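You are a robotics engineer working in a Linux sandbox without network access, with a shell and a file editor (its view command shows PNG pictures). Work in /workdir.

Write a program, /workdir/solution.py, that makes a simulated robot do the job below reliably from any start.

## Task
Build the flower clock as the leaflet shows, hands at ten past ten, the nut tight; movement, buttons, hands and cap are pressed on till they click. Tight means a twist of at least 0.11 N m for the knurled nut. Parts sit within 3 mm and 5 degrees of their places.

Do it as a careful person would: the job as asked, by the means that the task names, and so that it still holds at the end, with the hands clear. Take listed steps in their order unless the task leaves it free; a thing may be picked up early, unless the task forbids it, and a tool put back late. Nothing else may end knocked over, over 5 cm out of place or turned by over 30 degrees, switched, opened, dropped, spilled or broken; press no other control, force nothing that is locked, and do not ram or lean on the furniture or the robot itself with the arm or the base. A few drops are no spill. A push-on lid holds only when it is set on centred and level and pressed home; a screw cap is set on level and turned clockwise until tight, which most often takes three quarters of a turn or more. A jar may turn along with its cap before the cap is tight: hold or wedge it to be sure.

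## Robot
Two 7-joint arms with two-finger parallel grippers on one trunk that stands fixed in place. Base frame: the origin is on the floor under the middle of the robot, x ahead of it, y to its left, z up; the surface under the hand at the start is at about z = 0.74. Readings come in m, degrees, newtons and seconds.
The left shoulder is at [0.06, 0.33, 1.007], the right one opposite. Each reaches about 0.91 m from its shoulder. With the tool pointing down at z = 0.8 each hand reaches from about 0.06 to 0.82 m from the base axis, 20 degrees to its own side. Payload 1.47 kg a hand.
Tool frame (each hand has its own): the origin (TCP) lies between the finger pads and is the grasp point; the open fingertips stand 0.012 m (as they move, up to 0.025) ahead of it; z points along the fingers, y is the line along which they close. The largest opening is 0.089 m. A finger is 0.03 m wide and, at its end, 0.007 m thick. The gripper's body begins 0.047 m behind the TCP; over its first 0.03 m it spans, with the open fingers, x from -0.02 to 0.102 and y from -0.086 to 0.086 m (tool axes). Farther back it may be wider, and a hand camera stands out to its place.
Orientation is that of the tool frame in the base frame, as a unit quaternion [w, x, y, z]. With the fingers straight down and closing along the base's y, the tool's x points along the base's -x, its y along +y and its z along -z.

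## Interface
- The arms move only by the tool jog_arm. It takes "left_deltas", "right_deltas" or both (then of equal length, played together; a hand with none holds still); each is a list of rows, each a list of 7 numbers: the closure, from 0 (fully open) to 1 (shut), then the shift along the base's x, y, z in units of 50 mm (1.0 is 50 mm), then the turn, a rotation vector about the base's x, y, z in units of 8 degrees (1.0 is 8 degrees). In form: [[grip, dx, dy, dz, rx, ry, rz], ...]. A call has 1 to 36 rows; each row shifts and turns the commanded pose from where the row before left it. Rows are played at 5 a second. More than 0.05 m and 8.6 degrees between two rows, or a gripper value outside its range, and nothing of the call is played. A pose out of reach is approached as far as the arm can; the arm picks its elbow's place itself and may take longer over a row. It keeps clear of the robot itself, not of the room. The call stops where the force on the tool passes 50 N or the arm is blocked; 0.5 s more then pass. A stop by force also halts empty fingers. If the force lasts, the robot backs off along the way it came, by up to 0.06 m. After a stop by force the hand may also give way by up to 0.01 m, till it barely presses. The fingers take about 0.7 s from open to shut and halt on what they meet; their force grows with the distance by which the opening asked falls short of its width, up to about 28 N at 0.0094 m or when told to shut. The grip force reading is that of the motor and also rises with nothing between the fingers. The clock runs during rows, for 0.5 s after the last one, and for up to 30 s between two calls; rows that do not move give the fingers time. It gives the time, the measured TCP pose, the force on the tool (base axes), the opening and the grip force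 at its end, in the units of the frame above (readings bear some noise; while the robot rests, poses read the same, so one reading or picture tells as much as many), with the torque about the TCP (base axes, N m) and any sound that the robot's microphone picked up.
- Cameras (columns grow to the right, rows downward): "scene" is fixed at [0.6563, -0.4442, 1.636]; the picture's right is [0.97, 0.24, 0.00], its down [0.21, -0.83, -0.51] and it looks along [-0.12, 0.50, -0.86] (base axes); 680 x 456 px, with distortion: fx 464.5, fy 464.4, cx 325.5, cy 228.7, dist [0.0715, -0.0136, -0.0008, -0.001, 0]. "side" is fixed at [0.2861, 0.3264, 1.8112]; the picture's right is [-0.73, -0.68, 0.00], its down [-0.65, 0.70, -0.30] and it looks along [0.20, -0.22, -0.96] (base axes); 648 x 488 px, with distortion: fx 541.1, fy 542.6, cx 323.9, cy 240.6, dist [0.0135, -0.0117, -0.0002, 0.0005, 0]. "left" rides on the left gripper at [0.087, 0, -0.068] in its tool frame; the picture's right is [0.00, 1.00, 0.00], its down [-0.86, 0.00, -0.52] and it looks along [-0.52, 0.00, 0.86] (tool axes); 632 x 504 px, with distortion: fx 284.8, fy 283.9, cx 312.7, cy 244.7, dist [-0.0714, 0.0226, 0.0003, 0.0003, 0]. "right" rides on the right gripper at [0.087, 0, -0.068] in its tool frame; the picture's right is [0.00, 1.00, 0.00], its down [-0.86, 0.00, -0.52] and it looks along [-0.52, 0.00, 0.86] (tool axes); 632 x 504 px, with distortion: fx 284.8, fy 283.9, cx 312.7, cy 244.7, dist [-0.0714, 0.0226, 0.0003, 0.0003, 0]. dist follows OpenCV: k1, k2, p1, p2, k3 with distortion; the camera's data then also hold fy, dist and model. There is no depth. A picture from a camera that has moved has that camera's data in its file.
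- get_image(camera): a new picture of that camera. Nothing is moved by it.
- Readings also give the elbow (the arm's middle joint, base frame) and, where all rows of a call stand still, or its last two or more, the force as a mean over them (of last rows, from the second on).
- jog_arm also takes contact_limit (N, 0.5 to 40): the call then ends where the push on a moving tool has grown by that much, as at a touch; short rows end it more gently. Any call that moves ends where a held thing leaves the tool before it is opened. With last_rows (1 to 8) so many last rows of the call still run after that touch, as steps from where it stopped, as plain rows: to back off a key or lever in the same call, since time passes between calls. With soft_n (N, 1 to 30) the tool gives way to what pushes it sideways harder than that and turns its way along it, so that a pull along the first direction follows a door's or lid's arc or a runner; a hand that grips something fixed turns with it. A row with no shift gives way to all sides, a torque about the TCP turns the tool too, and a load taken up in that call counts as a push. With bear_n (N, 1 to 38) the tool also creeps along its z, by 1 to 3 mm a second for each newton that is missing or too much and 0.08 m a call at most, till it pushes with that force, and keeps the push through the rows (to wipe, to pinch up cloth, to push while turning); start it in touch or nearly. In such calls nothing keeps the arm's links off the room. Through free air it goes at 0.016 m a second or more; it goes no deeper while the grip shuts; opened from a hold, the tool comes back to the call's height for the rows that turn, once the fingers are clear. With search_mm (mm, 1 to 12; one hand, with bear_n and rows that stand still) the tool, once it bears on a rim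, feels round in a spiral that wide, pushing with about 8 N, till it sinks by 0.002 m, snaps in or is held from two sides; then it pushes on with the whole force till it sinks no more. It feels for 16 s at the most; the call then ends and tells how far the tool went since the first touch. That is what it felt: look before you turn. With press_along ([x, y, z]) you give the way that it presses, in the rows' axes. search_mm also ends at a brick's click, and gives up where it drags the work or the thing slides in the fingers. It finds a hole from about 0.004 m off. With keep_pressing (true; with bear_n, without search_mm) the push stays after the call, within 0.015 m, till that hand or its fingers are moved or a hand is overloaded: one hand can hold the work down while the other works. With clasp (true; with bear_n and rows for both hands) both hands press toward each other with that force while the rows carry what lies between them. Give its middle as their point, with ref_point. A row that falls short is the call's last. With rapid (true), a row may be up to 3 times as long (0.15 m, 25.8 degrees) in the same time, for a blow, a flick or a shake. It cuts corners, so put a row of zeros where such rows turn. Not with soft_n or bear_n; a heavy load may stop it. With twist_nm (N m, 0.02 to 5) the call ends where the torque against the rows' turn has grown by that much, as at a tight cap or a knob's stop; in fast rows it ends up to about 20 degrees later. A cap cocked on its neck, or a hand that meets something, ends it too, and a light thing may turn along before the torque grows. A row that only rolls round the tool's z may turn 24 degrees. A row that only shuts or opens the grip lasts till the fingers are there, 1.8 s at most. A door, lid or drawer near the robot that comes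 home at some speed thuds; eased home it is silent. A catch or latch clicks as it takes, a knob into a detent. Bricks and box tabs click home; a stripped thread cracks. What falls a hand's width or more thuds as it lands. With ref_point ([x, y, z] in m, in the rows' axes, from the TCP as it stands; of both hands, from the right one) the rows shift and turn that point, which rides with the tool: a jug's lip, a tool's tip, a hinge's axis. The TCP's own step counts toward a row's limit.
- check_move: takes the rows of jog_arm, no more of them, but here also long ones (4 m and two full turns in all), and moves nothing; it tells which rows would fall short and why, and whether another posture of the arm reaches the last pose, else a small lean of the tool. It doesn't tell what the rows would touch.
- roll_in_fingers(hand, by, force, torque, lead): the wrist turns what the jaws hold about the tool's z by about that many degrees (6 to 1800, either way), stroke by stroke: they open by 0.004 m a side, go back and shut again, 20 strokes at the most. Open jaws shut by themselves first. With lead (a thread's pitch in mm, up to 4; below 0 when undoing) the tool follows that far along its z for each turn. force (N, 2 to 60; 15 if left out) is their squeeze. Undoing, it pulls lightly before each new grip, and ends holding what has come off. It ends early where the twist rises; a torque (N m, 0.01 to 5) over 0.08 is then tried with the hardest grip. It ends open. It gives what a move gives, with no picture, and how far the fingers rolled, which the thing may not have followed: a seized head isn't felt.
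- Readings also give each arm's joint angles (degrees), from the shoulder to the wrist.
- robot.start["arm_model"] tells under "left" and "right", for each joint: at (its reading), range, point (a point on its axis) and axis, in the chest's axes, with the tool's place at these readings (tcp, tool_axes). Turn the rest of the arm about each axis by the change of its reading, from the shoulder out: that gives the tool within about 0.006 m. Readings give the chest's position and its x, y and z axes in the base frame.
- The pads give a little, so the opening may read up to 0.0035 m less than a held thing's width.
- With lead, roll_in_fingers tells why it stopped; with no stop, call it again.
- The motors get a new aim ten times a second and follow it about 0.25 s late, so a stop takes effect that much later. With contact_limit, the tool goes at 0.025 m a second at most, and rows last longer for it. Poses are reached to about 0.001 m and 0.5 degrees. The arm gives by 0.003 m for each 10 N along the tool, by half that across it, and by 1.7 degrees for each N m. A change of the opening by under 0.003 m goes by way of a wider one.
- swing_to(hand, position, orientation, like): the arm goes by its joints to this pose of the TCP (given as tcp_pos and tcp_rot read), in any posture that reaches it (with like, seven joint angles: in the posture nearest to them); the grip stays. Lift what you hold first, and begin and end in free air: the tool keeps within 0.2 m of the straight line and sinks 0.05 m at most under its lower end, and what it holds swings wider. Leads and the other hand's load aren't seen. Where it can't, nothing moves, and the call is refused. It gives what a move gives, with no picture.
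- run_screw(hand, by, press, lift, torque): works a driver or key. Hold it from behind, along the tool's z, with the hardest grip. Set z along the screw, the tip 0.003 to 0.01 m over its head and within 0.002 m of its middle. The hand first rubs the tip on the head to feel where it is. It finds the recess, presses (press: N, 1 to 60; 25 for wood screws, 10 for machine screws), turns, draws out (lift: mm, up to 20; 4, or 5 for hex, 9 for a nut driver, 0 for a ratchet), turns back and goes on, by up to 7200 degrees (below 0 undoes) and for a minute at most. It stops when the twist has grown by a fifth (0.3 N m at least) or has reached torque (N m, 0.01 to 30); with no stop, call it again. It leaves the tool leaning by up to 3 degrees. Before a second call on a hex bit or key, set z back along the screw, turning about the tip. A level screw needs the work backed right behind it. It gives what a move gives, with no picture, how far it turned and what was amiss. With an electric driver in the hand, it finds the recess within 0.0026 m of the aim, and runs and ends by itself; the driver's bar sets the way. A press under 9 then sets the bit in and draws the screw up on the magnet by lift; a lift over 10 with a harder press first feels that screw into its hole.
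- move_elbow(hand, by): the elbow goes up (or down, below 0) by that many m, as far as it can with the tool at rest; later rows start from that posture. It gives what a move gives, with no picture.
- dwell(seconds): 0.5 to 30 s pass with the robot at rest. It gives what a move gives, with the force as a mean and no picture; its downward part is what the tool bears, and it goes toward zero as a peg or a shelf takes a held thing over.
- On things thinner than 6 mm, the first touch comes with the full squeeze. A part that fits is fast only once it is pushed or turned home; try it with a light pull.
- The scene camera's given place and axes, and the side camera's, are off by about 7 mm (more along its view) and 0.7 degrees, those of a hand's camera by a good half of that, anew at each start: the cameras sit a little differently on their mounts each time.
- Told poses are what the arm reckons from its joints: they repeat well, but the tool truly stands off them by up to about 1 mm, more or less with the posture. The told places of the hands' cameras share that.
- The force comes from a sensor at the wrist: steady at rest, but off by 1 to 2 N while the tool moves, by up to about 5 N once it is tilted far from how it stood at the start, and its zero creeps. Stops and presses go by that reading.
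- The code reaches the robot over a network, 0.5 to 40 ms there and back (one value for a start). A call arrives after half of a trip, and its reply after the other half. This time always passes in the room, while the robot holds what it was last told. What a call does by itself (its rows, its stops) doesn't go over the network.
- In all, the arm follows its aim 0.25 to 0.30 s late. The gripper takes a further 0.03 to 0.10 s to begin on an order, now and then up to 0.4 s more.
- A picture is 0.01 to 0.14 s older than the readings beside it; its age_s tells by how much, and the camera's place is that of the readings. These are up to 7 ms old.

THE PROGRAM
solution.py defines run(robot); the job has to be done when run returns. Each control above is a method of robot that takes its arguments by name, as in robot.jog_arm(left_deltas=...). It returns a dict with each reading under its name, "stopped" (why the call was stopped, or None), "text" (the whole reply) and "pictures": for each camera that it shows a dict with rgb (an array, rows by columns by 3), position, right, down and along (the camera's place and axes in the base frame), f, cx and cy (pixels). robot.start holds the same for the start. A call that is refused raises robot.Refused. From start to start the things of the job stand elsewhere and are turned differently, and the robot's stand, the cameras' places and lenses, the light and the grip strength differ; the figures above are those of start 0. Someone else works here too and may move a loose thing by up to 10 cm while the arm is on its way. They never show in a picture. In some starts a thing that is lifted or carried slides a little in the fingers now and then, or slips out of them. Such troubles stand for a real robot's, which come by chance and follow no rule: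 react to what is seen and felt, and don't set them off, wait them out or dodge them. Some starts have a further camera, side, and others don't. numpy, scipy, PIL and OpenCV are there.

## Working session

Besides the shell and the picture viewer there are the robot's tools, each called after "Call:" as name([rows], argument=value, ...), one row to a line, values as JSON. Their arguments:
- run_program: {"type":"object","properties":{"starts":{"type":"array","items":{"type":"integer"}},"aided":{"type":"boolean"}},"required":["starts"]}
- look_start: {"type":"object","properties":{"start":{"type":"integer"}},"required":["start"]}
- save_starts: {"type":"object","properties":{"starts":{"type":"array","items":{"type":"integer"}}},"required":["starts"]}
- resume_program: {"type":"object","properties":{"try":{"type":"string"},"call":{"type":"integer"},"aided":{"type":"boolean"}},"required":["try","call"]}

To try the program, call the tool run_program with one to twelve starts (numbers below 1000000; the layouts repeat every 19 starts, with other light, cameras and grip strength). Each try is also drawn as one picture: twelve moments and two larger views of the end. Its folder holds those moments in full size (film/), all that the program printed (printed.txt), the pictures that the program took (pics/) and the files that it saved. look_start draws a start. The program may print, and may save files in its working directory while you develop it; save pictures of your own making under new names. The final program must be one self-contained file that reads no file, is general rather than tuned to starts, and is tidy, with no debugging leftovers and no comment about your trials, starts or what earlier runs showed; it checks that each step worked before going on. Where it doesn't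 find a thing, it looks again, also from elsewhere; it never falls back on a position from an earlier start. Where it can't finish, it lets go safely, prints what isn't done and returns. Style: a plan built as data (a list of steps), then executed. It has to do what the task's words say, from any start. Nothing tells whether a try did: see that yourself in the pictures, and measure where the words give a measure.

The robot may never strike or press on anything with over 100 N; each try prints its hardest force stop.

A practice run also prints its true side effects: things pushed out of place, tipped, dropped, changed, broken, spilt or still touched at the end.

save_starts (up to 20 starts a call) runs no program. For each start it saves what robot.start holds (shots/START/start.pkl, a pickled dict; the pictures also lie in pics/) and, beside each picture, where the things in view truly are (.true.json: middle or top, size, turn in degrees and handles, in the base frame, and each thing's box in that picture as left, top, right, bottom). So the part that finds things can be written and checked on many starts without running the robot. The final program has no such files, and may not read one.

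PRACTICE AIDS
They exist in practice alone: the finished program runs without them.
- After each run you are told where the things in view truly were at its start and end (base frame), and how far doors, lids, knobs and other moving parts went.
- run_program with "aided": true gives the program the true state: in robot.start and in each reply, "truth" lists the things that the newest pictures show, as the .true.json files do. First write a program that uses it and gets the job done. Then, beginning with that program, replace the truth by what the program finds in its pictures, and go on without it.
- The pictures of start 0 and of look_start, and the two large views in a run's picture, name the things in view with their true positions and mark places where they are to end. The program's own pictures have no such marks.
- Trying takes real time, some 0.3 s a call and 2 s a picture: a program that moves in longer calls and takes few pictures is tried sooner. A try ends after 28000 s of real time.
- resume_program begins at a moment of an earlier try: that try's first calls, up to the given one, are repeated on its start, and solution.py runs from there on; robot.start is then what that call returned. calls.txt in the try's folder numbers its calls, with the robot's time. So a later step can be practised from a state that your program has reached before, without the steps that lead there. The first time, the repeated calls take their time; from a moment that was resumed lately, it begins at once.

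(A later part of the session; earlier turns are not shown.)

```bash
cd /workdir && cat src/h_builder.py
```

```text
# ---------------------------------------------------------------- doing the steps

SURVEY = [(0.42, 0.38), (0.68, 0.36), (0.40, -0.30), (0.66, -0.28), (0.64, 0.0), (0.40, 0.05)]
WIGGLES = np.array([1.2, 1.6, 2.2, 3.0]) * MM
TIGHT, WRIST_RANGE = 0.17, 150


def cheapest(options, trouble):
    """The option whose cost, its first entry, is least."""
    best = min(options, key=lambda option: option[0], default=[np.inf])
    if best[0] == np.inf:
        raise Trouble(trouble)
    return best


class Builder:
    """Carries out steps, one arm at a time, while the other waits at the side."""

    def __init__(self, robot, plan):
        self.left, self.right = Arm(robot, "left"), Arm(robot, "right")
        self.arm = self.left
        self.scene = Scene()
        self.loose = [step.kind for step in plan]
        self.base, self.fitted = CASE, []
        self.bad_grasps = []
        self.offered = False    # whether the present step's part may have been left on its seat

    # ------------------------------------------------------------ getting about

    def use(self, arm):
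        if arm is not self.arm:
            self.park()
            self.arm = arm

    def park(self, roll=0.0):
        """Takes the arm to its waiting place at the side."""
        arm = self.arm
        home = arm.upright_at(arm.home, roll)
        if not self.swing(home):
            arm.travel([arm.pose], [home])
            arm.swing(home)

    def swing(self, goal):
        """Rises, and swings to high over a goal; tells whether there was a way."""
        arm = self.arm
        start, end = (self.drawn_back(tool.shifted(UP * max(SWINGING_HEIGHT - tool.p[2], 0))) for tool in (arm.pose, goal))
        if arm.pose.p[2] < SWINGING_HEIGHT - 5 * MM or flat(start.p - arm.pose.p) > 5 * MM:
            arm.travel([self.lifted(arm.pose)], [arm.within_reach(start)])
        return arm.swing(arm.within_reach(end))

    def lifted(self, tool):
        """A pose, raised if need be till the fingers and their load clear all that stands on the board."""
        load = self.arm.load
        points = np.vstack([finger_points(30 * MM, 0)] + ([load.pose(solid) for solid in load.kind.body] if load else []))
        mat = self.scene.mat_height if self.scene.board else NOMINAL_MAT_HEIGHT
        return self.arm.within_reach(tool.shifted(UP * max(mat + TRAVEL_HEIGHT - tool(points)[:, 2].min(), 0)))

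    def drawn_back(self, tool):
        """A pose, drawn back if need be to where the tool can turn without brushing the leaflet."""
        board = self.scene.board
        return tool.shifted(-board.R[:, 0] * max(board.inverse()(tool.p)[0] - 0.08, 0)) if board else tool

    def go(self, goal):
        """Brings the tool over a goal, at the travelling height or above; a posture gone askew is set right first."""
        arm, end = self.arm, self.lifted(goal)
        for again in (False, True):
            start = self.lifted(arm.pose)
            near = flat(end.p - start.p) < 60 * MM and np.linalg.norm(turn_of(end.R @ start.R.T)) < 20
            if again or arm.askew and not (near or arm.load):
                self.swing(end)
                start, near = arm.pose, False
            way_out, way_in = ([], []) if near else ([self.drawn_back(start)], [self.drawn_back(end)])
            if arm.travel([start, *way_out], [*way_in, end]):
                return
        raise Trouble("the arm fell short")

    def look_from(self, arm, tool):
        self.use(arm)
        arm.opening = arm.opening if arm.load else OPEN
        self.go(tool)
        return arm.look()

    # ------------------------------------------------------------ finding things

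    def survey(self):
        """Looks over the table, finds where the cameras truly sit, and enters all that is seen."""
        scene, seen = self.scene, []
        for self.arm in (self.right, self.left):
            self.park(-145)
        for roll in (-145, -60, 60):
            for x, y in SURVEY:
                arm = self.left if y > 0.2 else self.right
                seen.append((arm, self.look_from(arm, arm.upright_at((x, y, 1.0), roll))))
            if scene.locate_board([view for _, view in seen]):
                break
        else:
            raise Trouble("the work board was not found")
        for _, view in seen:
            scene.note(scene.detect(view, [DIAL, CASE]))
        mat_height = np.mean([self.calibrate(self.right, self.find(CASE)),
                              self.calibrate(self.left, self.find(DIAL)) - DIAL_STAND.p[2]])
        views = [HandView(view.picture, view.width, arm.correction) for arm, view in seen]
        scene.locate_board(views, mat_height, 0.1 * MM)
        scene.clock = self.find(CASE)
        scene.forget(scene.clock)
        for view in views:
            scene.note(scene.detect(view, [MOVEMENT]))
        for view in views:
            scene.note(scene.detect(view, self.small_kinds()))

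    def calibrate(self, arm, thing):
        """Finds a camera's correction from a close picture of a large level thing; returns the thing's height."""
        kind = thing.kind
        for roll in (-135, -90, -45):
            view = self.look_from(arm, arm.upright_at(thing.pose.p + UP * (kind.height + 95 * MM), roll))
            pose = roughly(view, kind.shape, [thing.pose.shifted(UP * dz * MM) for dz in (-6, -2, 2, 6)], 25)[0]
            fit = Fit([view], kind.shape, pose, [5 * MM] * 3 + [1, 1, 2], reaches=(8, 6, 4, 3, 2, 1.5))
            if fit.support > 0.7:
                in_camera = view.camera.inverse() * fit.pose
                arm.correction = camera_correction(view, fit.pose)
                if arm.correction:
                    thing.pose, thing.scale = (view.told * arm.correction * in_camera).levelled(), np.inf
                    return thing.pose.p[2]
            else:
                self.scene.forget(thing)
                thing = self.find(kind, self.lookouts(thing.pose.p))
        raise Trouble(f"the {arm.hand} camera could not be calibrated")

    def small_kinds(self):
        return [kind for kind in dict.fromkeys(self.loose) if kind.small]

    def lookouts(self, near):
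        """Arms and poses that between them show the whole work area, those nearest to a point first."""
        board = self.scene.board
        places = [board((x, y, 0.2)) for y in (-0.45, -0.3, -0.15, 0, 0.15, 0.3, 0.42) for x in (-0.16, 0.03, 0.15)]
        for place in sorted(places, key=lambda place: flat(place - near)):
            arm = self.arm if self.arm.load else self.left if place[1] > 0.08 else self.right
            tool = arm.upright_at(place, -120)
            if board.inverse()(place)[0] > 0.1:
                tool = Pose(place - 20 * MM * board.R[:, 0], pointing_down(180, 25))
            if arm.strain(tool) < np.inf:
                yield arm, tool

    def failures(self, thing):
        return sum(flat(bad.tool(bad.load.pose.p) - thing.pose.p) < 20 * MM for bad in self.bad_grasps
                   if bad.load.kind is thing.kind)

    def find(self, kind, lookouts=None):
        """The likeliest loose thing of a kind. The lookouts are gone through till a likely one is known;
        if none are given, it is searched for only when none at all is known."""
        scene = self.scene
        if lookouts is None:
            lookouts = iter(()) if scene.known(kind) else self.lookouts(self.arm.pose.p)
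        while all(thing.doubtful or self.failures(thing) > 2 for thing in scene.known(kind)):
            lookout = next(lookouts, None)
            if lookout is None:
                break
            view = self.look_from(*lookout)
            kinds = self.small_kinds() if kind.small else [kind]
            scene.note(scene.detect(view, kinds, tumbled=BUTTONS + [kind]))
        if not scene.known(kind):
            raise Trouble(f"no {kind.name} was found")
        return max(scene.known(kind), key=lambda thing: thing.score - 0.15 * self.failures(thing))

    def inspect(self, thing, viewpoints):
        """A thing as it lies now, seen from close by, or None; one that is tipped is seen from two places."""
        view = self.look_from(self.arm, cheapest(viewpoints, f"the {thing.kind.name} cannot be seen")[1])
        thing = self.scene.review(view, self.small_kinds(), thing)
        others = [(cost, tool) for cost, tool in viewpoints
                  if cost < np.inf and flat(tool(CAMERA_MOUNT.p) - view.camera.p) > 40 * MM]
        if thing and thing.kind.round and 15 < thing.pose.tilt < 165 and others:
            views = [self.look_from(self.arm, cheapest(others, "")[1]), view]
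            pose = thing.turned_over().pose if thing.pose.R[:, 2] @ (view.camera.p - thing.middle) < 0 else thing.pose
            thing.pose = fit_freely(views, thing.kind, pose, [], (6, 4, 3, 2, 1.5)).pose
        if thing and thing.kind.round and thing.upright:
            thing.pose = thing.pose.levelled()
        return thing

    def load_solids(self, view):
        load = self.arm.load
        return [view.tool(load.pose(solid)) for solid in load.kind.body] if load else []

    def note_small_things(self, view):
        view.hidden |= view.mask(self.load_solids(view), 25)
        kinds = self.small_kinds()
        self.scene.note(self.scene.detect(view, kinds, tumbled=kinds) if kinds else [])

    def see_clock(self, view, behind=()):
        """Renews the clock's pose from a picture; tells whether it is about where it was."""
        clock, behind = self.scene.clock, [*behind, *self.load_solids(view)]
        guess = roughly(view, clock.kind.shape, [clock.pose.levelled()], 14, behind)[0]
        fit = Fit([view], clock.kind.shape, guess, [3 * MM, 3 * MM, 1.5 * MM, 0.15, 0.15, 4], behind=behind,
                  reaches=(8, 5, 3, 2, 1.5))
        if fit.support > 0.55 and fit.count > 60:
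            clock.pose = fit.pose
        return clock.pose is fit.pose

    def find_clock(self):
        """Looks at the clock from above, and for it elsewhere if it is gone; returns the picture that shows it."""
        clock = self.scene.clock
        for arm, tool in self.lookouts(clock.pose.p):
            view = self.look_from(arm, tool)
            view.hidden |= view.mask(self.load_solids(view), 3)
            for thing in self.scene.detect(view, [self.base]):
                clock.pose = thing.pose
                if self.see_clock(view):
                    return view
        raise Trouble("the clock was not found")

    def see_load(self, view):
        """Renews the held part's pose; tells whether it sits as it was taken or has slid down between the fingers."""
        load, bare, axes = self.arm.load, view.unmasked(), view.tool.R
        kind, taken = load.kind, view.tool * load.as_taken
        tilt_doubt, yaw_doubt = (0.3, 0.01) if kind.round else (1.5, 1.5)
        guess = roughly(bare, kind.shape, kind.swivelled(taken), 3)[0]
        fit = Fit([bare], kind.shape, guess, [2 * MM, 1 * MM, 0.4 * MM, 0.3, tilt_doubt, yaw_doubt], axes)
        guesses = [pose.nudged(np.r_[0, 0, 0, axes[:, 1] * tilt]) for tilt in (0, -8, 8, -16, 16) for pose in kind.swivelled(taken)]
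        guess = roughly(bare, kind.shape, guesses, 24, normal=np.cross(axes[:, 1], UP))[0]
        slid = Fit([bare], kind.shape, guess, [0.6 * MM, 1 * MM, 2 * MM, 0.3, 4, yaw_doubt], axes)
        points = np.vstack(kind.body)
        moved = np.linalg.norm(view.project(slid.pose(points)) - view.project(taken(points)), axis=1).mean()
        if moved > 4 and slid.support > max(fit.support + 0.05, 0.5):
            fit = slid
        if fit.support > 0.4:
            load.pose = view.tool.inverse() * fit.pose
        change = load.as_taken.inverse() * load.pose
        self.dbg = (round(moved, 1), round(slid.support, 2), round(fit.support, 2), fit is slid)
        return change.tilt < 12 if load.grip.gentle else np.linalg.norm(change.p) < 3 * MM and change.tilt < 6

    # ------------------------------------------------------------ taking and leaving things

    def plan_grasp(self, thing, seat):
        def surcharge(grasp):
            like = [bad for bad in self.bad_grasps if bad.arm is grasp.arm and flat(bad.tool.p - grasp.tool.p) < 25 * MM
                    and np.linalg.norm(turn_of(bad.tool.R @ grasp.tool.R.T)) < 25]
            return 3 * (grasp.arm is not self.arm) + 6 * len(like)
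        for tight in (False, True):
            planner = Planner(self.scene, thing, tight)
            grasp = planner.best_grasp((self.left, self.right), thing, seat, surcharge)
            if grasp:
                break
        else:
            print(f"a {thing.kind.name} is seen where it cannot be gripped")
            self.scene.forget(thing)
        return planner, grasp

    def take(self, step):
        """Ends with the step's part in a hand that can fit it; an awkward one is first brought to a free spot."""
        lookouts = None
        for _ in range(12):
            thing = self.find(step.kind, lookouts)
            lookouts = lookouts or self.lookouts(thing.pose.p)
            planner, grasp = self.plan_grasp(thing, step.seat)
            if grasp is None:
                continue
            self.use(grasp.arm)
            if step.kind is DIAL:
                self.look_ahead(step, grasp)
            self.bad_grasps.append(grasp)
            thing = self.inspect(thing, list(planner.viewpoints(self.arm, thing, grasp)))
            if thing is None:
                continue
            self.bad_grasps.pop()
            grasp = self.plan_grasp(thing, step.seat)[1]
            if grasp and grasp.arm is self.arm:
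                self.grasp(thing, grasp)
                if grasp.load.grip is step.kind.grip:
                    return
                self.set_down()
        raise Trouble(f"the {step.kind.name} could not be taken")

    def look_ahead(self, step, grasp):
        """Renews the clock's pose for a part so large that it will hide the clock."""
        if not self.see_clock(self.look_from(grasp.arm, self.fitting(step, grasp.arm, grasp.load)[0])):
            raise Trouble("the clock is not where it was")

    def grasp(self, thing, grasp):
        arm, load, grip = self.arm, grasp.load, grasp.load.grip
        self.bad_grasps.append(grasp)
        arm.opening = min(grip.width + 2 * grasp.play, OPEN)
        self.go(grasp.tool)
        arm.move(grasp.tool.shifted(UP * 14 * MM))
        lift = min(grip.clearance, 0.8 * MM) + tip_reach(grip.width) - tip_reach(arm.opening)
        by_touch = grasp.on_ground and grip.clearance < 1.5 * MM
        if arm.feel(grasp.tool.p - arm.pose.p - UP * (lift + 2.5 * MM) * by_touch):
            if arm.pose.p[2] + lift - grasp.tool.p[2] > (5 if thing.kind.height > 5 * MM else 3) * MM:
                raise Trouble(f"the fingers met something over the {thing.kind.name}")
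            arm.shift(UP * lift)
        elif by_touch:
            arm.move(grasp.tool)
        missed = grasp.tool.p - arm.pose.p
        missed[2] *= not by_touch or abs(missed[2]) > 1.5 * MM
        arm.close_on(Load(load.kind, grip, load.pose.shifted(grasp.tool.R.T @ missed * (1, 0, 1))))
        arm.sounds.clear()
        self.bad_grasps.pop()
        self.scene.forget(thing)

    def release(self):
        arm = self.arm
        arm.open_to(arm.load.grip.width + 7 * MM)

    def set_down(self):
        """Leaves the held part at a spot that is seen to be free."""
        arm, load, self.offered = self.arm, self.arm.load, False
        for _ in range(3):
            options = ((cost + abs(arm.spin_to(tool)) / 50, tool) for cost, tool in Planner(self.scene).set_downs(arm, load))
            tool = cheapest(options, "no place is free")[1]
            self.go(tool)
            self.note_small_things(arm.look())
            if all(flat(thing.middle - tool(load.pose.p)) > 40 * MM for thing in self.scene.things):
                break
        arm.move(tool.shifted(UP * 20 * MM))
        arm.feel(-UP * 26 * MM, step=3 * MM)
        thing = Thing(load.kind, arm.pose * load.pose, score=2.0)
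        thing.pose = thing.pose.levelled() if thing.pose.tilt < 45 else thing.pose
        self.release()
        self.scene.things.append(thing)

    # ------------------------------------------------------------ fitting them

    def gap(self, target):
        """How high the held part is over its place on the clock."""
        return (self.arm.pose * self.arm.load.pose).p[2] - (self.scene.clock.pose * target).p[2]

    def line_up(self, target, within):
        """Moves the held part, at its height, till the camera shows it nearly over its place; returns the shift
        that is still to be made."""
        arm, kind = self.arm, self.arm.load.kind
        for last in (False, False, True):
            view = arm.look()
            if not self.see_load(view):
                raise Trouble(f"the {kind.name} has slid in the fingers")
            if kind is not DIAL and not self.see_clock(view):
                raise Trouble("the clock is not where it was")
            place, held = self.scene.clock.pose * target, arm.pose * arm.load.pose
            shift, rotation = (place.p - held.p) * (1, 1, 0), turn_of(place.R @ held.R.T)
            rotation *= np.linalg.norm(rotation) > (2 if kind.round else 0.8 if not kind.small else 1.3)
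            if last or flat(shift) < within and not rotation.any():
                return shift
            arm.move(held.nudged(np.r_[shift, rotation]) * arm.load.pose.inverse())

    def fitting(self, step, arm, load):
        """The pose in which an arm best puts its load on, and the load's place on the clock then."""
        def effort(tool):
            return abs(arm.roll_at(tool) * arm.side - 120) / 15 if step.kind is NUT else abs(arm.spin_to(tool)) / 50
        options = Planner(self.scene).fittings(arm, load, step.seat)
        return cheapest(((cost + effort(tool), tool, target) for cost, tool, target in options),
                        f"the place of the {step.name} cannot be reached")[1:]

    def bring(self, step):
        """Brings the held part to just over the start of its close fit; returns its place on the clock."""
        arm = self.arm
        tool, target = self.fitting(step, arm, arm.load)
        self.offered = True
        self.go(tool)
        aside = self.line_up(target, 6 * MM)
        if arm.feel(-UP * (self.gap(target) - step.entry - 2.5 * MM), step=5 * MM, aside=aside):
            arm.shift(UP * 3 * MM)
        return target

    def lower(self, step, target):
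        """Lowers the held part till it rests on its seat, feeling round for the way if it rests too high."""
        arm = self.arm

        def settles(aside=None):
            tips = arm.pose(finger_points(arm.width, 0))[:, 2].min()
            rest = step.rest + max((arm.pose * arm.load.pose).p[2] - tips, 0)
            if not arm.clicked and not arm.feel(-UP * (self.gap(target) - rest + 5 * MM), step.touch, aside=aside):
                raise Trouble(f"nothing was felt under the {step.name}")
            return arm.clicked or self.gap(target) < rest + max(2 * MM, (step.entry - rest) / 2)

        for radius in WIGGLES:
            if settles(self.line_up(target, 1.2 * MM)):
                return
            arm.wiggle(radius, min(step.touch, 3))
            if settles():
                return
            if arm.caught():
                break
        raise Trouble(f"the {step.name} would not go on")

    def lay(self, step, target):
        """Nothing is to be done: the part rests on its seat."""

    def press(self, step, target):
        """Presses the part home till it clicks, with a light rub in between; a click unheard is felt by a pull."""
        arm = self.arm
        for share, rub in [(0.5, 0), (1.0, 1.2), (1.5, 1.6), (1.5, 0)]:
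            if not arm.clicked:
                arm.feel(arm.downward * (2 * GIVE * share * step.force + 2 * MM), share * step.force)
            if rub and not arm.clicked:
                arm.wiggle(rub * MM, 3)
        if not (arm.clicked or arm.caught()):
            raise Trouble(f"the {step.name} did not click")

    def screw(self, step, target):
        """Runs the nut down stroke by stroke, leaning on it so that the case cannot turn along, and tightens it."""
        arm = self.arm
        for _ in range(16):
            arm.shift(arm.downward * GIVE * step.force)
            stroke = arm.rows(rotation=-UP * (WRIST_RANGE + arm.side * arm.roll), turn_step=20)
            tight = arm.play(stroke, twist_nm=0.06) and self.tighten(step)
            arm.ease()
            if tight:
                return
            self.regrip(target)
        raise Trouble("the nut did not come tight")

    def tighten(self, step):
        """Turns in small steps till the twist is enough; gives up if the wrist's range ends or the twist fades."""
        arm, twists = self.arm, []
        while arm.side * arm.roll > -WRIST_RANGE - 10 and len(twists) < 24:
            slipping = len(twists) > 3 and 0.07 < twists[-1] < twists[-4] + 0.02
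            wanted = 2.5 * step.force if slipping else 1.5 * step.force
            arm.shift(arm.downward * GIVE * max(wanted - (arm.push - arm.free_push), 0))
            arm.play(arm.rows(rotation=-UP * 5, turn_step=3) + arm.rows() * 4)
            twists.append(arm.twist - arm.free_twist)
            if twists[-1] > TIGHT and np.mean(twists[-2:]) > 0.8 * TIGHT:
                return True
            if len(twists) > 4 and max(twists[-4:]) < 0.05:
                break
        return False

    def regrip(self, target):
        """Lets the nut go, winds the wrist back, and grips the nut again on its axis."""
        arm, grip = self.arm, self.arm.load.grip
        arm.open_to(grip.width + 10 * MM)
        arm.play(arm.rows(rotation=UP * (WRIST_RANGE - arm.side * arm.roll), turn_step=23) + arm.rows() * 2)
        nut = self.scene.clock.pose * target
        if not self.see_clock(arm.look(), [nut(solid * (1, 1, 1.6)) for solid in NUT.body]):
            raise Trouble("the clock is not where it was")
        nut = self.scene.clock.pose * target
        tool = Pose(nut.p + UP * (grip.clearance + tip_reach(grip.width)), pointing_down(tool_yaw(arm.pose)))
        arm.move(tool)
        arm.close_on(Load(NUT, grip, tool.inverse() * nut))

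    # ------------------------------------------------------------ checking

    def seen_at(self, view, step, height):
        """The step's part as a picture shows it at about a height over its seat."""
        clock, kind = self.scene.clock, step.kind
        place = (clock.pose * step.seat).shifted(UP * height)
        behind = [solid for solid in clock.body if solid[:, 2].max() > place.p[2] + kind.height + 1 * MM]
        spread = [0.5 * MM, 0.5 * MM, 2 * MM, 0.01, 0.01, 0.01 if kind.round else 4]
        reaches = (8, 5, 3, 2, 1.5) if not kind.small else (4, 3, 2, 1.5)
        place = roughly(view, kind.shape, kind.swivelled(place), 2, behind)[0] if kind.swivel else place
        return judge(view, kind, Fit([view], kind.shape, place, spread, behind=behind, reaches=reaches), behind)

    def on_seat(self, step, heights=(0,)):
        """The step's part, if it is seen on its seat or at one of the heights over it."""
        arm, clock = self.arm, self.scene.clock
        for turned in (0, 70, 70):
            place = clock.pose * step.seat
            spin = -turned * arm.side * np.sign(arm.roll)
            self.go(Pose(place.p if turned else arm.pose.p, turn(UP * spin) @ arm.pose.R))
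            view = arm.look()
            if step.kind is DIAL or self.see_clock(view, [place(solid) for solid in step.kind.body]):
                seen = max((self.seen_at(view, step, height) for height in heights), key=lambda thing: thing.score)
                if seen.score > 0.75 * FOUND and flat(seen.pose.p - (clock.pose * step.seat).p) < 2.5 * MM:
                    return seen
        return None

    def confirm(self, step, seen):
        """Whether the step's part, as seen, is in its place; if so, it is taken for a part of the clock."""
        if seen is None:
            return False
        miss, loose = (self.scene.clock.pose * step.seat).inverse() * seen.pose, step.fasten is Builder.lay
        if loose and abs(miss.p[2]) > 3.5 * MM or abs(miss.yaw) > (3 if loose else 5):
            return False
        self.add_to_clock(step.kind, seen.pose if step.kind is DIAL else seen.pose * Pose(-miss.p))
        return True

    def add_to_clock(self, kind, pose):
        clock = self.scene.clock
        if kind is DIAL:
            below = pose.inverse() * clock.pose
            self.fitted = [(CASE, below)] + [(part, below * seat) for part, seat in self.fitted]
            self.base, clock.pose = DIAL, pose
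        else:
            self.fitted.append((kind, clock.pose.inverse() * pose))
        clock.kind = assembly(self.base, self.fitted)
        self.loose.remove(kind)
        self.scene.things = [thing for thing in self.scene.things if thing.kind in self.loose]

    def let_go(self):
        """Leaves what the hand holds at a free spot, or where it is if it is fast there, and raises the hand."""
        arm = self.arm
        if arm.load and not arm.caught():
            self.set_down()
        arm.open_to(min(arm.width + 8 * MM, OPEN))
        self.go(arm.pose)

    def take_in_place(self, step, thing):
        """Grips the step's part where it was left, on or over its seat."""
        planner = Planner(self.scene)
        options = planner.grasps(self.arm, thing, step.kind.grip)
        grasp = cheapest(options, f"the {step.name} cannot be reached")[1]
        self.grasp(thing, grasp)

    def over_seat(self, step):
        """An arm and a pose from which it sees the step's seat."""
        place = self.scene.clock.pose * step.seat
        options = [(arm.strain(tool) + 3 * (arm is not self.arm), arm, tool)
                   for arm in (self.left, self.right) for lean in (0, 24)
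                   for tool in [Pose(place.p, pointing_down(azimuth(place.p - arm.shoulder) + 180, lean))]]
        return cheapest(options, f"the place of the {step.name} cannot be reached")[1:]

    def carry_out(self, step):
        """Does one step, in several attempts if need be; tells whether it is done."""
        fast, self.offered = False, False
        for attempt in range(8):
            try:
                seen = None
                if attempt:
                    self.let_go()
                    overview = self.find_clock()
                    if self.offered:
                        self.look_from(*self.over_seat(step))
                        seen = self.on_seat(step, np.arange(0, 21, 4) * MM)
                    if fast and self.confirm(step, seen):
                        return True
                    if not seen:
                        self.note_small_things(overview)
                fast, target = step.fasten is Builder.lay, step.seat
                if seen:
                    self.take_in_place(step, seen)
                else:
                    self.take(step)
                    target = self.bring(step)
                self.lower(step, target)
                step.fasten(self, step, target)
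                fast = True
                self.release()
                if self.confirm(step, self.on_seat(step)):
                    return True
                print(f"{step.name}: it is not seen in its place")
            except (Trouble, self.arm.robot.Refused) as trouble:
                print(f"{step.name}: {trouble}")
        return False

    def withdraw(self):
        """Empties the hand and takes it clear of the work."""
        for _ in range(3):
            try:
                self.let_go()
                return self.park()
            except (Trouble, self.arm.robot.Refused) as trouble:
                print(trouble)
```

```bash
cd /workdir && cat src/e_scene.py src/g_planner.py
```

```text
# ---------------------------------------------------------------- the table and what lies on it

CELL = 2 * MM
MAP_X, MAP_Y = np.arange(0.15, 1.2, CELL), np.arange(-0.75, 0.85, CELL)
GRID = np.dstack([*np.meshgrid(MAP_X, MAP_Y, indexing="ij"), np.zeros((len(MAP_X), len(MAP_Y)))])
NOMINAL_MAT_HEIGHT = 0.749
RESTING_LEVELS = np.array([-9, 0, 8, 17, 23.3, 31.3]) * MM  # table, mat, blocks, stand, movement, dial
FOUND = 0.45                # the least score of a match
TURNED_OVER = turn((180, 0, 0))


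def cells(points):
    """Rows and columns of the map's cells under points."""
    index = np.round((np.asarray(points)[..., :2] - (MAP_X[0], MAP_Y[0])) / CELL).astype(int)
    return np.clip(index[..., 0], 0, len(MAP_X) - 1), np.clip(index[..., 1], 0, len(MAP_Y) - 1)


def stamp(heights, solids):
    """The height map raised to the tops of the solids."""
    heights = heights.copy()
    for solid in solids:
        row, column = cells(solid)
        patch = heights[row.min():row.max() + 1, column.min():column.max() + 1]
        corners = np.c_[column - column.min(), row - row.min()].astype(np.int32)
        np.maximum(patch, cv2.fillConvexPoly(np.zeros_like(patch), cv2.convexHull(corners), solid[:, 2].max()), patch)
    return heights


def from_above(view, image, z, hidden=None):
    """An image of the view laid onto the map at height z; NaN where the view shows nothing."""
    pixels = view.project(GRID + UP * z)
    return np.where(view.shows(pixels, hidden), sample(image.astype(np.float32), pixels), np.nan)


def disc(size):
    return cv2.getStructuringElement(cv2.MORPH_ELLIPSE, (size, size))


@dataclass(eq=False)
class Thing:
    """A part as it was last seen. score tells how well it matched, scale from how near it was seen."""
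    kind: Kind
    pose: Pose
    score: float = 1.0
    scale: float = 0.0

    @property
    def middle(self):
        return self.pose(UP * self.kind.height / 2)

    @property
    def mark(self):
        return self.pose(self.kind.mark_at)

    @property
    def body(self):
        return [self.pose(solid) for solid in self.kind.body]

    @property
    def upright(self):
        return self.pose.tilt < 15

    @property
    def doubtful(self):
        """Shadows and wood can pass for a plain part, though not for a flowered button."""
        return self.score < 0.7 and self.kind not in BUTTONS

    def turned_over(self):
        return replace(self, pose=self.pose * Pose(UP * self.kind.height, TURNED_OVER))

    def overlaps(self, other):
        reach = 0.8 * min(self.kind.radius + other.kind.radius, 25 * MM)
        same_mark = self.kind is other.kind and flat(self.mark - other.mark) < 15 * MM
        return same_mark or np.linalg.norm(self.middle - other.middle) < reach


def paint_share(view, paint, pose, hidden=None):
    """How much of its paint a part shows at a pose: the least share among its patches."""
    shares = []
    for points, colours in paint:
        pixels = view.project(pose(points))
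        column, row = np.round(pixels[view.shows(pixels, hidden)]).astype(int).T
        shares.append(view.coloured(colours)[row, column].mean() if len(row) > 2 else 0.2)
    return min(shares)


def judge(view, kind, fit, behind=()):
    """The thing that a fit stands for, scored by its edges and its colours."""
    thing = Thing(kind, fit.pose, scale=view.scale(fit.pose.p))
    hidden = view.hidden | view.mask(behind)
    share = paint_share(view, kind.paint, thing.pose, hidden)
    if kind in BUTTONS and share < 0.35:
        inside = (view.mask(thing.body) & ~hidden) > 0
        share = max(share, min(0.45, view.coloured(kind.mark)[inside].sum() / (inside.sum() + 1)))
        plain = paint_share(view, [(ring(r, kind.height / MM), kind.mark + " glare") for r in (5.5, 10)], fit.pose, hidden)
        facing = fit.pose.R[:, 2] @ unit(view.camera.p - thing.middle) > 0.4
        if facing and plain > 0.8 and paint_share(view, kind.paint[1:], fit.pose, hidden) < 0.1:
            thing, share = thing.turned_over(), 0.55
        elif thing.pose.tilt > 90:
            thing = thing.turned_over()
    if kind is NUT and thing.pose.tilt > 90:
        thing = thing.turned_over()
    in_view = min(1.0, fit.count / (0.45 * np.pi * kind.radius * thing.scale))
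    misfit = max(abs(fit.bloom) - 0.4, 0) if kind.small else 0.0
    thing.score = fit.support * min(1.0, 0.25 + share) * np.sqrt(in_view) / (1 + misfit)
    thing.dbg=(round(fit.support,2),round(share,2),round(in_view,2),round(fit.bloom,2))
    return thing


def distinctness(view, thing, hidden):
    """How well a small part stands out as a whole: inside the picture and, if it is of one colour,
    filled with that colour and not surrounded by it."""
    kind, middle = thing.kind, Pose(thing.middle)
    if view.shows(view.project(np.vstack(thing.body)), np.zeros_like(hidden)).mean() < 0.8:
        return 0.0
    if kind in BUTTONS or not kind.round:
        return 1.0
    outline = view.outline(thing.body)[0] - middle.p
    filled = paint_share(view, [(np.vstack([0.55 * outline, 0.8 * outline]), kind.mark + " glare")], middle, hidden)
    spilt = paint_share(view, [(np.vstack([1.4 * outline, 1.6 * outline]), kind.mark)], middle, hidden)
    return min(1.0, filled / 0.75) * min(1.0, 1.08 - spilt)


def match_level(view, kind, pixel, level, behind):
    """The best match for a level part whose mark shows at a pixel."""
    mark = view.on_plane(pixel, UP * (level + kind.mark_at[2]))
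    if kind is CASE:
        mark = roughly(view, CASE_RIM, [Pose(mark - kind.mark_at)], 24)[0](kind.mark_at)
    yaws = [0] if kind.round else range(0, 360, 4 if kind is CASE else 8)
    guesses = [Pose.level(mark, yaw) * Pose(-np.array(kind.mark_at)) for yaw in yaws]
    if not kind.round:
        shares = [paint_share(view, kind.paint, guess) + 0.2 * paint_share(view, kind.paint[:1], guess)
                  for guess in guesses]
        if max(shares) < 0.3:
            return Thing(kind, guesses[0], 0.0)
        enough = min(sorted(shares)[-5], 0.85 * max(shares))
        guesses = [guess for guess, share in zip(guesses, shares) if share >= max(enough, 0.2)]
    guess = roughly(view, kind.shape, guesses, int(min(7 * MM * view.scale(mark), 24)) + 1, behind)[0]
    spread = [3 * MM, 3 * MM, 1 * MM if kind in (DIAL, CASE) else 0.2 * MM, 0.01, 0.01, 0.01 if kind.round else 5]
    reaches = (8, 6, 4, 3, 2, 1.5) if not kind.small else (3, 2, 1.5)
    return judge(view, kind, Fit([view], kind.shape, guess, spread, behind=behind, reaches=reaches), behind)


def fit_freely(views, kind, pose, behind, reaches=(3, 2, 1.5)):
    """A round part fitted in all its freedoms."""
    fit = Fit(views, kind.shape, pose, [3 * MM, 3 * MM, 3 * MM, 12, 12, 0.01], pose.R, behind, reaches)
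    return judge(views[-1], kind, fit, behind)


def match_tumbled(view, kind, pixel, level, behind):
    """The best match, around a pixel, for a round part that leans, or lies on its side, at a level."""
    guesses = []
    for tilt, yaw in [(0, 0)] + [(tilt, yaw) for tilt in (25, 47, 69, 90, 115) for yaw in range(0, 360, 24)]:
        R = turn(UP * yaw) @ turn((0, tilt, 0))
        height = kind.radius * np.sin(np.radians(tilt)) + kind.height / 2 * abs(R[2, 2])
        middle = view.on_plane(pixel, UP * (level + height))
        if R[:, 2] @ (view.camera.p - middle) > 0:
            guesses.append(Pose(middle - R[:, 2] * kind.height / 2, R))
    radius = int(4 * MM * view.scale(guesses[0].p)) + 1
    shifted = sorted((roughly(view, kind.shape, [guess], radius, behind) for guess in guesses), key=lambda s: -s[1])
    return max((fit_freely([view], kind, pose, behind) for pose, _ in shifted[:6]), key=lambda thing: thing.score)


class Scene:
    """The board, the leaflet, the clock as far as it is built, and the loose parts as they were last seen."""

    def __init__(self):
        self.things = []
        self.board = self.leaflet = self.fixed = self.clock = None

    @property
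    def mat_height(self):
        return self.board.p[2]

    def locate_board(self, views, height=NOMINAL_MAT_HEIGHT, height_doubt=5 * MM):
        """Finds the board by its green mat, and the leaflet behind it; tells whether the whole mat was seen."""
        green = np.any([from_above(view, view.coloured("mat"), height) > 0.5 for view in views], 0).astype(np.uint8)
        _, labels, stats, _ = cv2.connectedComponentsWithStats(cv2.morphologyEx(green, cv2.MORPH_OPEN, disc(5)))
        if len(stats) < 2:
            return False
        mat = np.argwhere(labels == 1 + stats[1:, cv2.CC_STAT_AREA].argmax()).astype(np.float32)
        middle, size, angle = cv2.minAreaRect(mat)
        if not np.allclose(sorted(size), np.ptp(MAT, axis=0)[:2] / CELL, rtol=0.15):
            return False
        guess = Pose.level((*(np.array(middle) * CELL + (MAP_X[0], MAP_Y[0])), height),
                           (angle + (90 if size[0] > size[1] else 0) + 90) % 180 - 90)
        self.board = Fit(views, [RAIL[1::2], MAT], guess, [10 * MM, 10 * MM, height_doubt, 0.01, 0.01, 2],
                         reaches=(12, 8, 6, 4, 3, 2)).pose
        self.leaflet = self.locate_leaflet(views)
        x, y, _ = np.moveaxis(self.leaflet.inverse()(GRID), -1, 0)
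        depth, half_width, top = LEAFLET[3]
        tent = np.maximum(1 - abs(x / depth - 1), 0) * top * (abs(y) < half_width)
        self.fixed = stamp((self.leaflet.p[2] + tent).astype(np.float32), map(self.board, [MAT] + FIXTURES))
        return True

    def locate_leaflet(self, views):
        """Its front edge is the line behind the rail where the table gives way to something paler."""
        evidence = []
        for view in views:
            hidden = view.hidden | view.mask([self.board(RAIL), self.board(MAT)], 2)
            shade = from_above(view, np.log(view.smooth.mean(2) + 25), self.mat_height - BOARD_THICKNESS, hidden)
            rise = np.roll(shade, -2, 0) + np.roll(shade, -3, 0) - 2 * np.roll(shade, 2, 0)
            evidence.append(np.clip([rise, 2 * (np.roll(shade, -4, 0) - np.nanmedian(shade))], -0.5, 0.5))
        merit = (np.nansum(evidence, 0) / (np.isfinite(evidence).sum(0) + 0.5)).sum(0)
        middles = self.board(box(np.arange(165, 300, 2), np.arange(-260, 260, 4), (-BOARD_THICKNESS / MM,)))
        poses = [Pose.level((0, 0, 0), self.board.yaw + yaw) for yaw in range(-15, 16)]
        scores = np.array([merit[cells(middles[:, None] + np.linspace(*pose(LEAFLET[:2]), 108))].sum(1) for pose in poses])
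        best_pose, best_middle = np.unravel_index(scores.argmax(), scores.shape)
        return poses[best_pose].shifted(middles[best_middle])

    def solids(self, without=None, least_radius=0.0, doubtful=True):
        things = [thing for thing in self.things if doubtful or not thing.doubtful] + [self.clock] * (self.clock is not None)
        return [solid for thing in things if thing is not without and thing.kind.radius > least_radius
                for solid in thing.body]

    def forget(self, thing):
        self.things = [other for other in self.things if other is not thing]

    def known(self, kind):
        return sorted((thing for thing in self.things if thing.kind is kind), key=lambda thing: -thing.score)

    def on_stand(self, thing):
        return any(flat(self.board(stand.p) - thing.pose.p) < max(thing.kind.radius / 2, 15 * MM) for stand in thing.kind.stands)

    def in_the_way(self, point, level):
        """The solids near a point that stand higher than a level and may hide what lies there."""
        return [solid for solid in self.solids(least_radius=20 * MM) + [self.board(RAIL)]
                if solid[:, 2].max() > level + 3 * MM
                and np.all(abs(point - solid.mean(0))[:2] < np.ptp(solid, axis=0)[:2] / 2 + 50 * MM)]

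    def rail_mask(self, view):
        return view.mask([self.board(box((151, 159), (y, y + 70), (0, 22))) for y in range(-420, 420, 70)], 1)

    def spots(self, view, kind, hidden):
        """Of the patches of a part's mark colour that have about the right size: the middle and how full they are."""
        mask = cv2.morphologyEx(view.coloured(kind.mark) & ~hidden, cv2.MORPH_CLOSE, disc(3))
        if kind in (RUBBER_WASHER, HOUR_HAND, MINUTE_HAND, CASE):
            mask = cv2.morphologyEx(mask, cv2.MORPH_OPEN, disc(3))
        patches = [cv2.connectedComponentsWithStats(mask & ~rail)[2][1:] for rail in (hidden, self.rail_mask(view))]
        for x, y, w, h, area in np.unique(np.vstack(patches), axis=0):
            if area < 14:
                continue
            pixel = (x + (w - 1) / 2, y + (h - 1) / 2)
            point = view.on_plane(pixel, self.board.p + UP * kind.mark_at[2])
            size, on_board = kind.mark_size * view.scale(point), self.board.inverse()(point)[:2]
            if 0.45 < max(w, h) / size < 2.2 and np.all((on_board > WORK_AREA[0]) & (on_board < WORK_AREA[1])):
                yield pixel, point, area / size ** 2

    def levels(self, view, kind, pixel, ground):
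        """The heights at which a part whose mark shows at a pixel could rest."""
        if kind in (DIAL, CASE):
            return [self.mat_height + (DIAL_STAND.p[2] if kind is DIAL else 0)]
        reach = max(kind.mark_size / 2, kind.radius) / MM
        footprint = np.vstack([ring(share * reach, 0) for share in (0, 0.5, 1)])

        levels = []
        for level in self.mat_height + RESTING_LEVELS:
            under = ground[cells(view.on_plane(pixel, UP * (level + kind.mark_at[2])) + footprint)]
            under = under[abs(under - level) < 1.1 * MM]
            if len(under) > 0.1 * len(footprint):
                levels.append(float(under.max()))
        return levels

    def detect(self, view, kinds, near=None, radius=0.0, tumbled=BUTTONS):
        """The parts of these kinds that a picture shows, near a point or anywhere."""
        large = self.solids(least_radius=20 * MM) if max(kind.radius for kind in kinds) < 20 * MM else []
        ground = stamp(self.fixed, large)
        small = [solid for solid in large if np.ptp(solid, axis=0)[:2].max() < 60 * MM]
        hidden = view.hidden | view.mask(small + [self.leaflet(LEAFLET)], 2)
        found, unclear = [], []
        for kind in kinds:
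            marks = [thing.mark for thing in self.known(kind) if near is not None and thing.upright]
            expected = [(view.project(mark), mark, 0.0) for mark in marks if view.shows(view.project(mark[None]))[0]]
            for pixel, point, fill in [*self.spots(view, kind, hidden), *expected]:
                if near is not None and flat(point - near) > radius + kind.radius:
                    continue
                levels = self.levels(view, kind, pixel, ground)
                matches = [match_level(view, kind, pixel, level, self.in_the_way(point, level) if large else [])
                           for level in levels]
                for thing, level in zip(matches, levels):
                    bearing = ground[cells(thing.pose(ring(0.4 * kind.radius / MM, 0)))].max()
                    thing.score *= 1.0 if kind is DIAL or abs(bearing - level) < 0.2 * MM else 0.8
                    thing.score *= 0.85 if kind.stands and not self.on_stand(thing) else 1.0
                found += sorted(matches, key=lambda thing: thing.score)[-1:]
                if kind.tumbles and kind in tumbled and levels and fill > 0.2:
                    unclear.append((kind, pixel, point, levels[0]))
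        for kind, pixel, point, level in unclear:
            spot = view.on_plane(pixel, UP * (level + kind.height))
            if not any(flat(thing.middle - spot) < 12 * MM and thing.score > 0.75 for thing in found):
                thing = match_tumbled(view, kind, pixel, level, self.in_the_way(point, level + 10 * MM))
                thing.score *= 0.9
                found.append(thing)
        for thing in found:
            if thing.kind.small and thing.score > FOUND:
                thing.score *= distinctness(view, thing, view.hidden | self.rail_mask(view))
        best = []
        for thing in sorted(found, key=lambda thing: -thing.score):
            if thing.score > FOUND and not any(thing.overlaps(other) for other in best):
                best.append(thing)
        return best

    def review(self, view, kinds, thing):
        """Renews, from a close picture, what lies around a thing; returns it as it lies now, if it is still there."""
        large = [thing.kind] if not thing.kind.small else []
        self.things = [other for other in self.things if other is not thing or not large]
        self.note(self.detect(view, large, thing.pose.p, 0.14) if large else [])
        small = [kind for kind in kinds if kind.small]
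        seen = self.detect(view, small, thing.pose.p, 0.14, BUTTONS + [thing.kind])
        self.things = [other for other in self.things if other is not thing and (
            other.kind not in small or flat(other.middle - thing.middle) > 50 * MM
            or not view.shows(view.project(other.middle[None]))[0])]
        self.note(seen)
        here = [other for other in self.known(thing.kind) if flat(other.middle - thing.middle) < 25 * MM]
        return here[0] if here else None

    def note(self, things):
        """Enters what was seen; of two things in one place, the one that was seen better stays."""
        for thing in things:
            rivals = [other for other in self.things if thing.overlaps(other)]
            if all(thing.score ** 3 * thing.scale > other.score ** 3 * other.scale for other in rivals):
                self.things = [other for other in self.things if other not in rivals] + [thing]


def assembly(base, parts):
    """The clock as one kind of thing: its base with the parts, given as (kind, pose on the base), fitted to it."""
    shape = [pose(solid) for kind, pose in parts for solid in kind.shape]
    shape = sorted((solid for solid in shape if solid[:, 2].max() > 0), key=lambda solid: -solid[:, 2].max())
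    return replace(base, shape=shape + base.shape,
                   body=base.body + [pose(solid) for kind, pose in parts for solid in kind.body])


# ---------------------------------------------------------------- choosing grasps and placings

TRAVEL_HEIGHT = 68 * MM     # of the fingertips and their load over the mat
GRIPPER_BODY = np.vstack([box((-22, 22), (-86, -60, -30, 0, 30, 60, 86), (-47,)), box((60, 102), (-24, 0, 24), (-47,)),
                          box((-38, 38, 80, 117), (-40, 0, 40), (-77,))]
                         + [circle(55 * MM, -z * MM, count=12) for z in (110, 170, 250)])


def finger_points(width, play):
    """Points on the fingers while they open and close on a width: first the tips, then higher up."""
    inner, outer = width / 2 / MM, (width / 2 + play) / MM
    spans = (inner + 1, inner + 6, outer + 6)
    points = np.vstack([box((-12, -6, 0, 6, 12), spans, (0,)), box((-17, 17), spans, (-4, -13, -22, -31, -41)),
                        box((-9, 0, 9), (outer + 12.8,), (-13,)), box((-17, 0, 17), (outer + 19,), (-38,))])
    return np.vstack([points, points * (1, -1, 1)]) + (0, 0, tip_reach(width))


@dataclass
class Grasp:
    arm: Arm
    load: Load
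    tool: Pose
    play: float
    on_ground: bool             # its height is set by what lies under the fingertips


class Planner:
    """Weighs poses of the tool against the scene, in which one thing may be left out."""

    def __init__(self, scene, without=None, tight=False):
        self.scene, self.tight = scene, tight
        self.heights = stamp(scene.fixed, scene.solids(without, doubtful=not tight))
        self.near, self.wide, self.far = (cv2.dilate(self.heights, disc(size)) for size in (1 if tight else 3, 7, 9))

    def sinking(self, tool, fingers, clearance=0.0):
        """How far the tool must rise to be clear, and a cost for how narrowly it is clear then."""
        fingers, body = tool(fingers), tool(GRIPPER_BODY)
        under = cells(fingers)
        rise = max((self.near[under] - fingers[:, 2]).max() + clearance, (self.far[cells(body)] - body[:, 2]).max() + 3 * MM, 0)
        return rise, np.clip((self.wide[under] - fingers[:, 2] - rise) / MM, 0, 6).max()

    def grasps(self, arm, thing, grip):
        """The ways in which an arm can take a grip on a thing, with their costs."""
        play = min(grip.play, 3 * MM) if self.tight else grip.play
        fingers, pose, sites = finger_points(grip.width, play), thing.pose, grip.sites
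        axes, floor = pose.R, grip.floor
        if thing.kind.round and not thing.upright:
            axes, floor = np.eye(3), None
            if pose.tilt < 165:
                sites = [(sites[0][0], azimuth(pose.R[:, 2]) + flip) for flip in (0, 180)]
        leans, offsets = (np.linspace(min(values), max(values), 3 * len(values) - 2) if self.tight else values
                          for values in (grip.leans, grip.offsets))
        for (site, yaw), lean, offset in itertools.product(sites, leans, offsets):
            R = axes @ pointing_down(yaw, lean)
            tool = Pose(pose(site) - R @ (offset * MM, 0, tip_reach(grip.width) - grip.bite), R)
            strain = arm.strain(tool)
            if strain == np.inf:
                continue
            rise, narrow = self.sinking(tool, fingers, grip.clearance)
            if floor is not None:
                rise = max(rise, floor + grip.clearance - (pose.inverse() * tool)(fingers)[:, 2].min())
            bite = grip.bite - rise * np.cos(np.radians(lean))
            along = offset * MM - rise * np.sin(np.radians(lean))
            if bite >= grip.least_bite and abs(along) < 11 * MM:
                tool = tool.shifted(UP * rise)
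                cost = (strain + narrow + 6 * (grip.bite - bite) / (grip.bite - grip.least_bite) + abs(along) / (3 * MM)
                        + max(lean / 6, -lean / 4) + abs(arm.spin_to(tool)) / 50)
                yield cost, Grasp(arm, Load(thing.kind, grip, tool.inverse() * pose), tool, play, rise > 0)

    def fittings(self, arm, load, seat):
        """The poses on the clock that the arm can give its load at a seat, with their costs."""
        fingers = finger_points(load.grip.width, 3.5 * MM)
        short_of_seat = 3 * MM if load.kind.tumbles else 1 * MM + max(-load.pose.inverse()(fingers)[:, 2].min(), 2 * MM)
        for yaw in range(0, 360 if load.kind.round else 1, 15):
            target = seat * Pose.level((0, 0, 0), yaw)
            tool = self.scene.clock.pose * target * load.pose.inverse()
            rise, narrow = self.sinking(tool.shifted(UP * short_of_seat), fingers)
            if rise < 0.5 * MM:
                yield arm.strain(tool) + narrow, tool, target

    @cached_property
    def free_spot(self):
        """A bare place on the mat that both arms reach."""
        bare = (abs(self.heights - self.scene.mat_height) < 0.5 * MM).astype(np.uint8)
        room = cv2.distanceTransform(bare, cv2.DIST_L2, 5) * CELL
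        reach = np.hypot(GRID[..., 0] - 0.06, abs(GRID[..., 1]) + 0.33)
        merit = np.minimum(room, 65 * MM) - 0.3 * np.maximum(reach - 0.65, 0) - 0.01 * reach
        return GRID[np.unravel_index(merit.argmax(), merit.shape)] + UP * self.scene.mat_height

    def set_downs(self, arm, load):
        """Poses of the tool that leave its load on a stand of its own or else at the free spot, upright
        or on its side, with their costs."""
        kind, fingers = load.kind, finger_points(load.grip.width, 4 * MM)
        for stand, yaw in itertools.product(kind.stands, range(0, 360, 15)):
            place = self.scene.board * stand * Pose.level((0, 0, 0), yaw)
            tool = place * Pose(load.pose.p, load.as_taken.R).inverse()
            drop, narrow = self.sinking(tool, fingers)
            if self.heights[cells(place.p)] < place.p[2] + 0.5 * MM:
                yield arm.strain(tool) + 3 * drop / MM + narrow, tool.shifted(UP * drop)
        for lean, yaw in itertools.product(() if kind.stands else LEANS + (60,), range(0, 360, 20)):
            R = pointing_down(yaw, lean)
            part = Thing(kind, Pose((0, 0, 0), R) * load.pose)
            if part.pose.tilt > (108 if kind.tumbles else 20):
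                continue
            tipping = part.pose.tilt / 5 if part.pose.tilt < 42 else 20 + abs(part.pose.tilt - 85) / 3
            lowest = min(solid[:, 2].min() for solid in part.body)
            tool = Pose(self.free_spot - (*part.middle[:2], lowest), R)
            drop, narrow = self.sinking(tool, fingers)
            if drop < 8 * MM:
                yield arm.strain(tool) + tipping + drop / MM + narrow + abs(lean) / 15, tool.shifted(UP * drop)

    def best_grasp(self, arms, thing, seat, surcharge):
        """The cheapest grasp that lets an arm fit the thing at a seat or, failing that, bring it to the free spot."""
        kind = thing.kind
        options = [(cost + surcharge(grasp) + 18 * (grip is kind.carry), grasp)
                   for grip in [kind.grip] * thing.upright + [kind.carry]
                   for arm in arms for cost, grasp in self.grasps(arm, thing, grip)]
        best, best_cost, endings = None, np.inf, {}
        for cost, grasp in sorted(options, key=lambda option: option[0]):
            if cost >= best_cost:
                break
            arm, load = grasp.arm, grasp.load
            key = (arm, load.grip, *np.round(load.pose.p / MM), *np.round(load.pose.R[:, 2 if kind.round else 0], 1))
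            if key not in endings:
                ways = self.fittings(arm, load, seat) if load.grip is kind.grip else self.set_downs(arm, load)
                endings[key] = min((way[0] for way in ways), default=np.inf)
            if cost + endings[key] < best_cost:
                best, best_cost = grasp, cost + endings[key]
        return best

    def viewpoints(self, arm, thing, grasp):
        """Poses of the open tool from which the camera has a clear sight of a thing, with their costs."""
        fingers, top = finger_points(OPEN, 0), thing.middle + UP * thing.kind.height / 2
        others = [Pose(grasp.tool.p, pointing_down(yaw, lean)) for yaw in range(0, 360, 30) for lean in (0, 24, 48)]
        for option, extra in itertools.product([grasp.tool] + others, (0, 50 * MM, 110 * MM)):
            tool = Pose((*option.p[:2], self.scene.mat_height + TRAVEL_HEIGHT + 26 * MM + extra), option.R)
            sight = top + np.linspace(0, 0.5, 40)[:, None] * (tool(CAMERA_MOUNT.p) - top)
            blocked = np.clip((self.near[cells(sight)] - sight[:, 2]).max() / MM, 0, 10)
            if self.sinking(tool, fingers)[0] == 0:
                turned = np.linalg.norm(turn_of(option.R @ grasp.tool.R.T))
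                yield 0.3 * arm.strain(tool) + 2 * blocked + turned / 25 + extra / (25 * MM), tool
```

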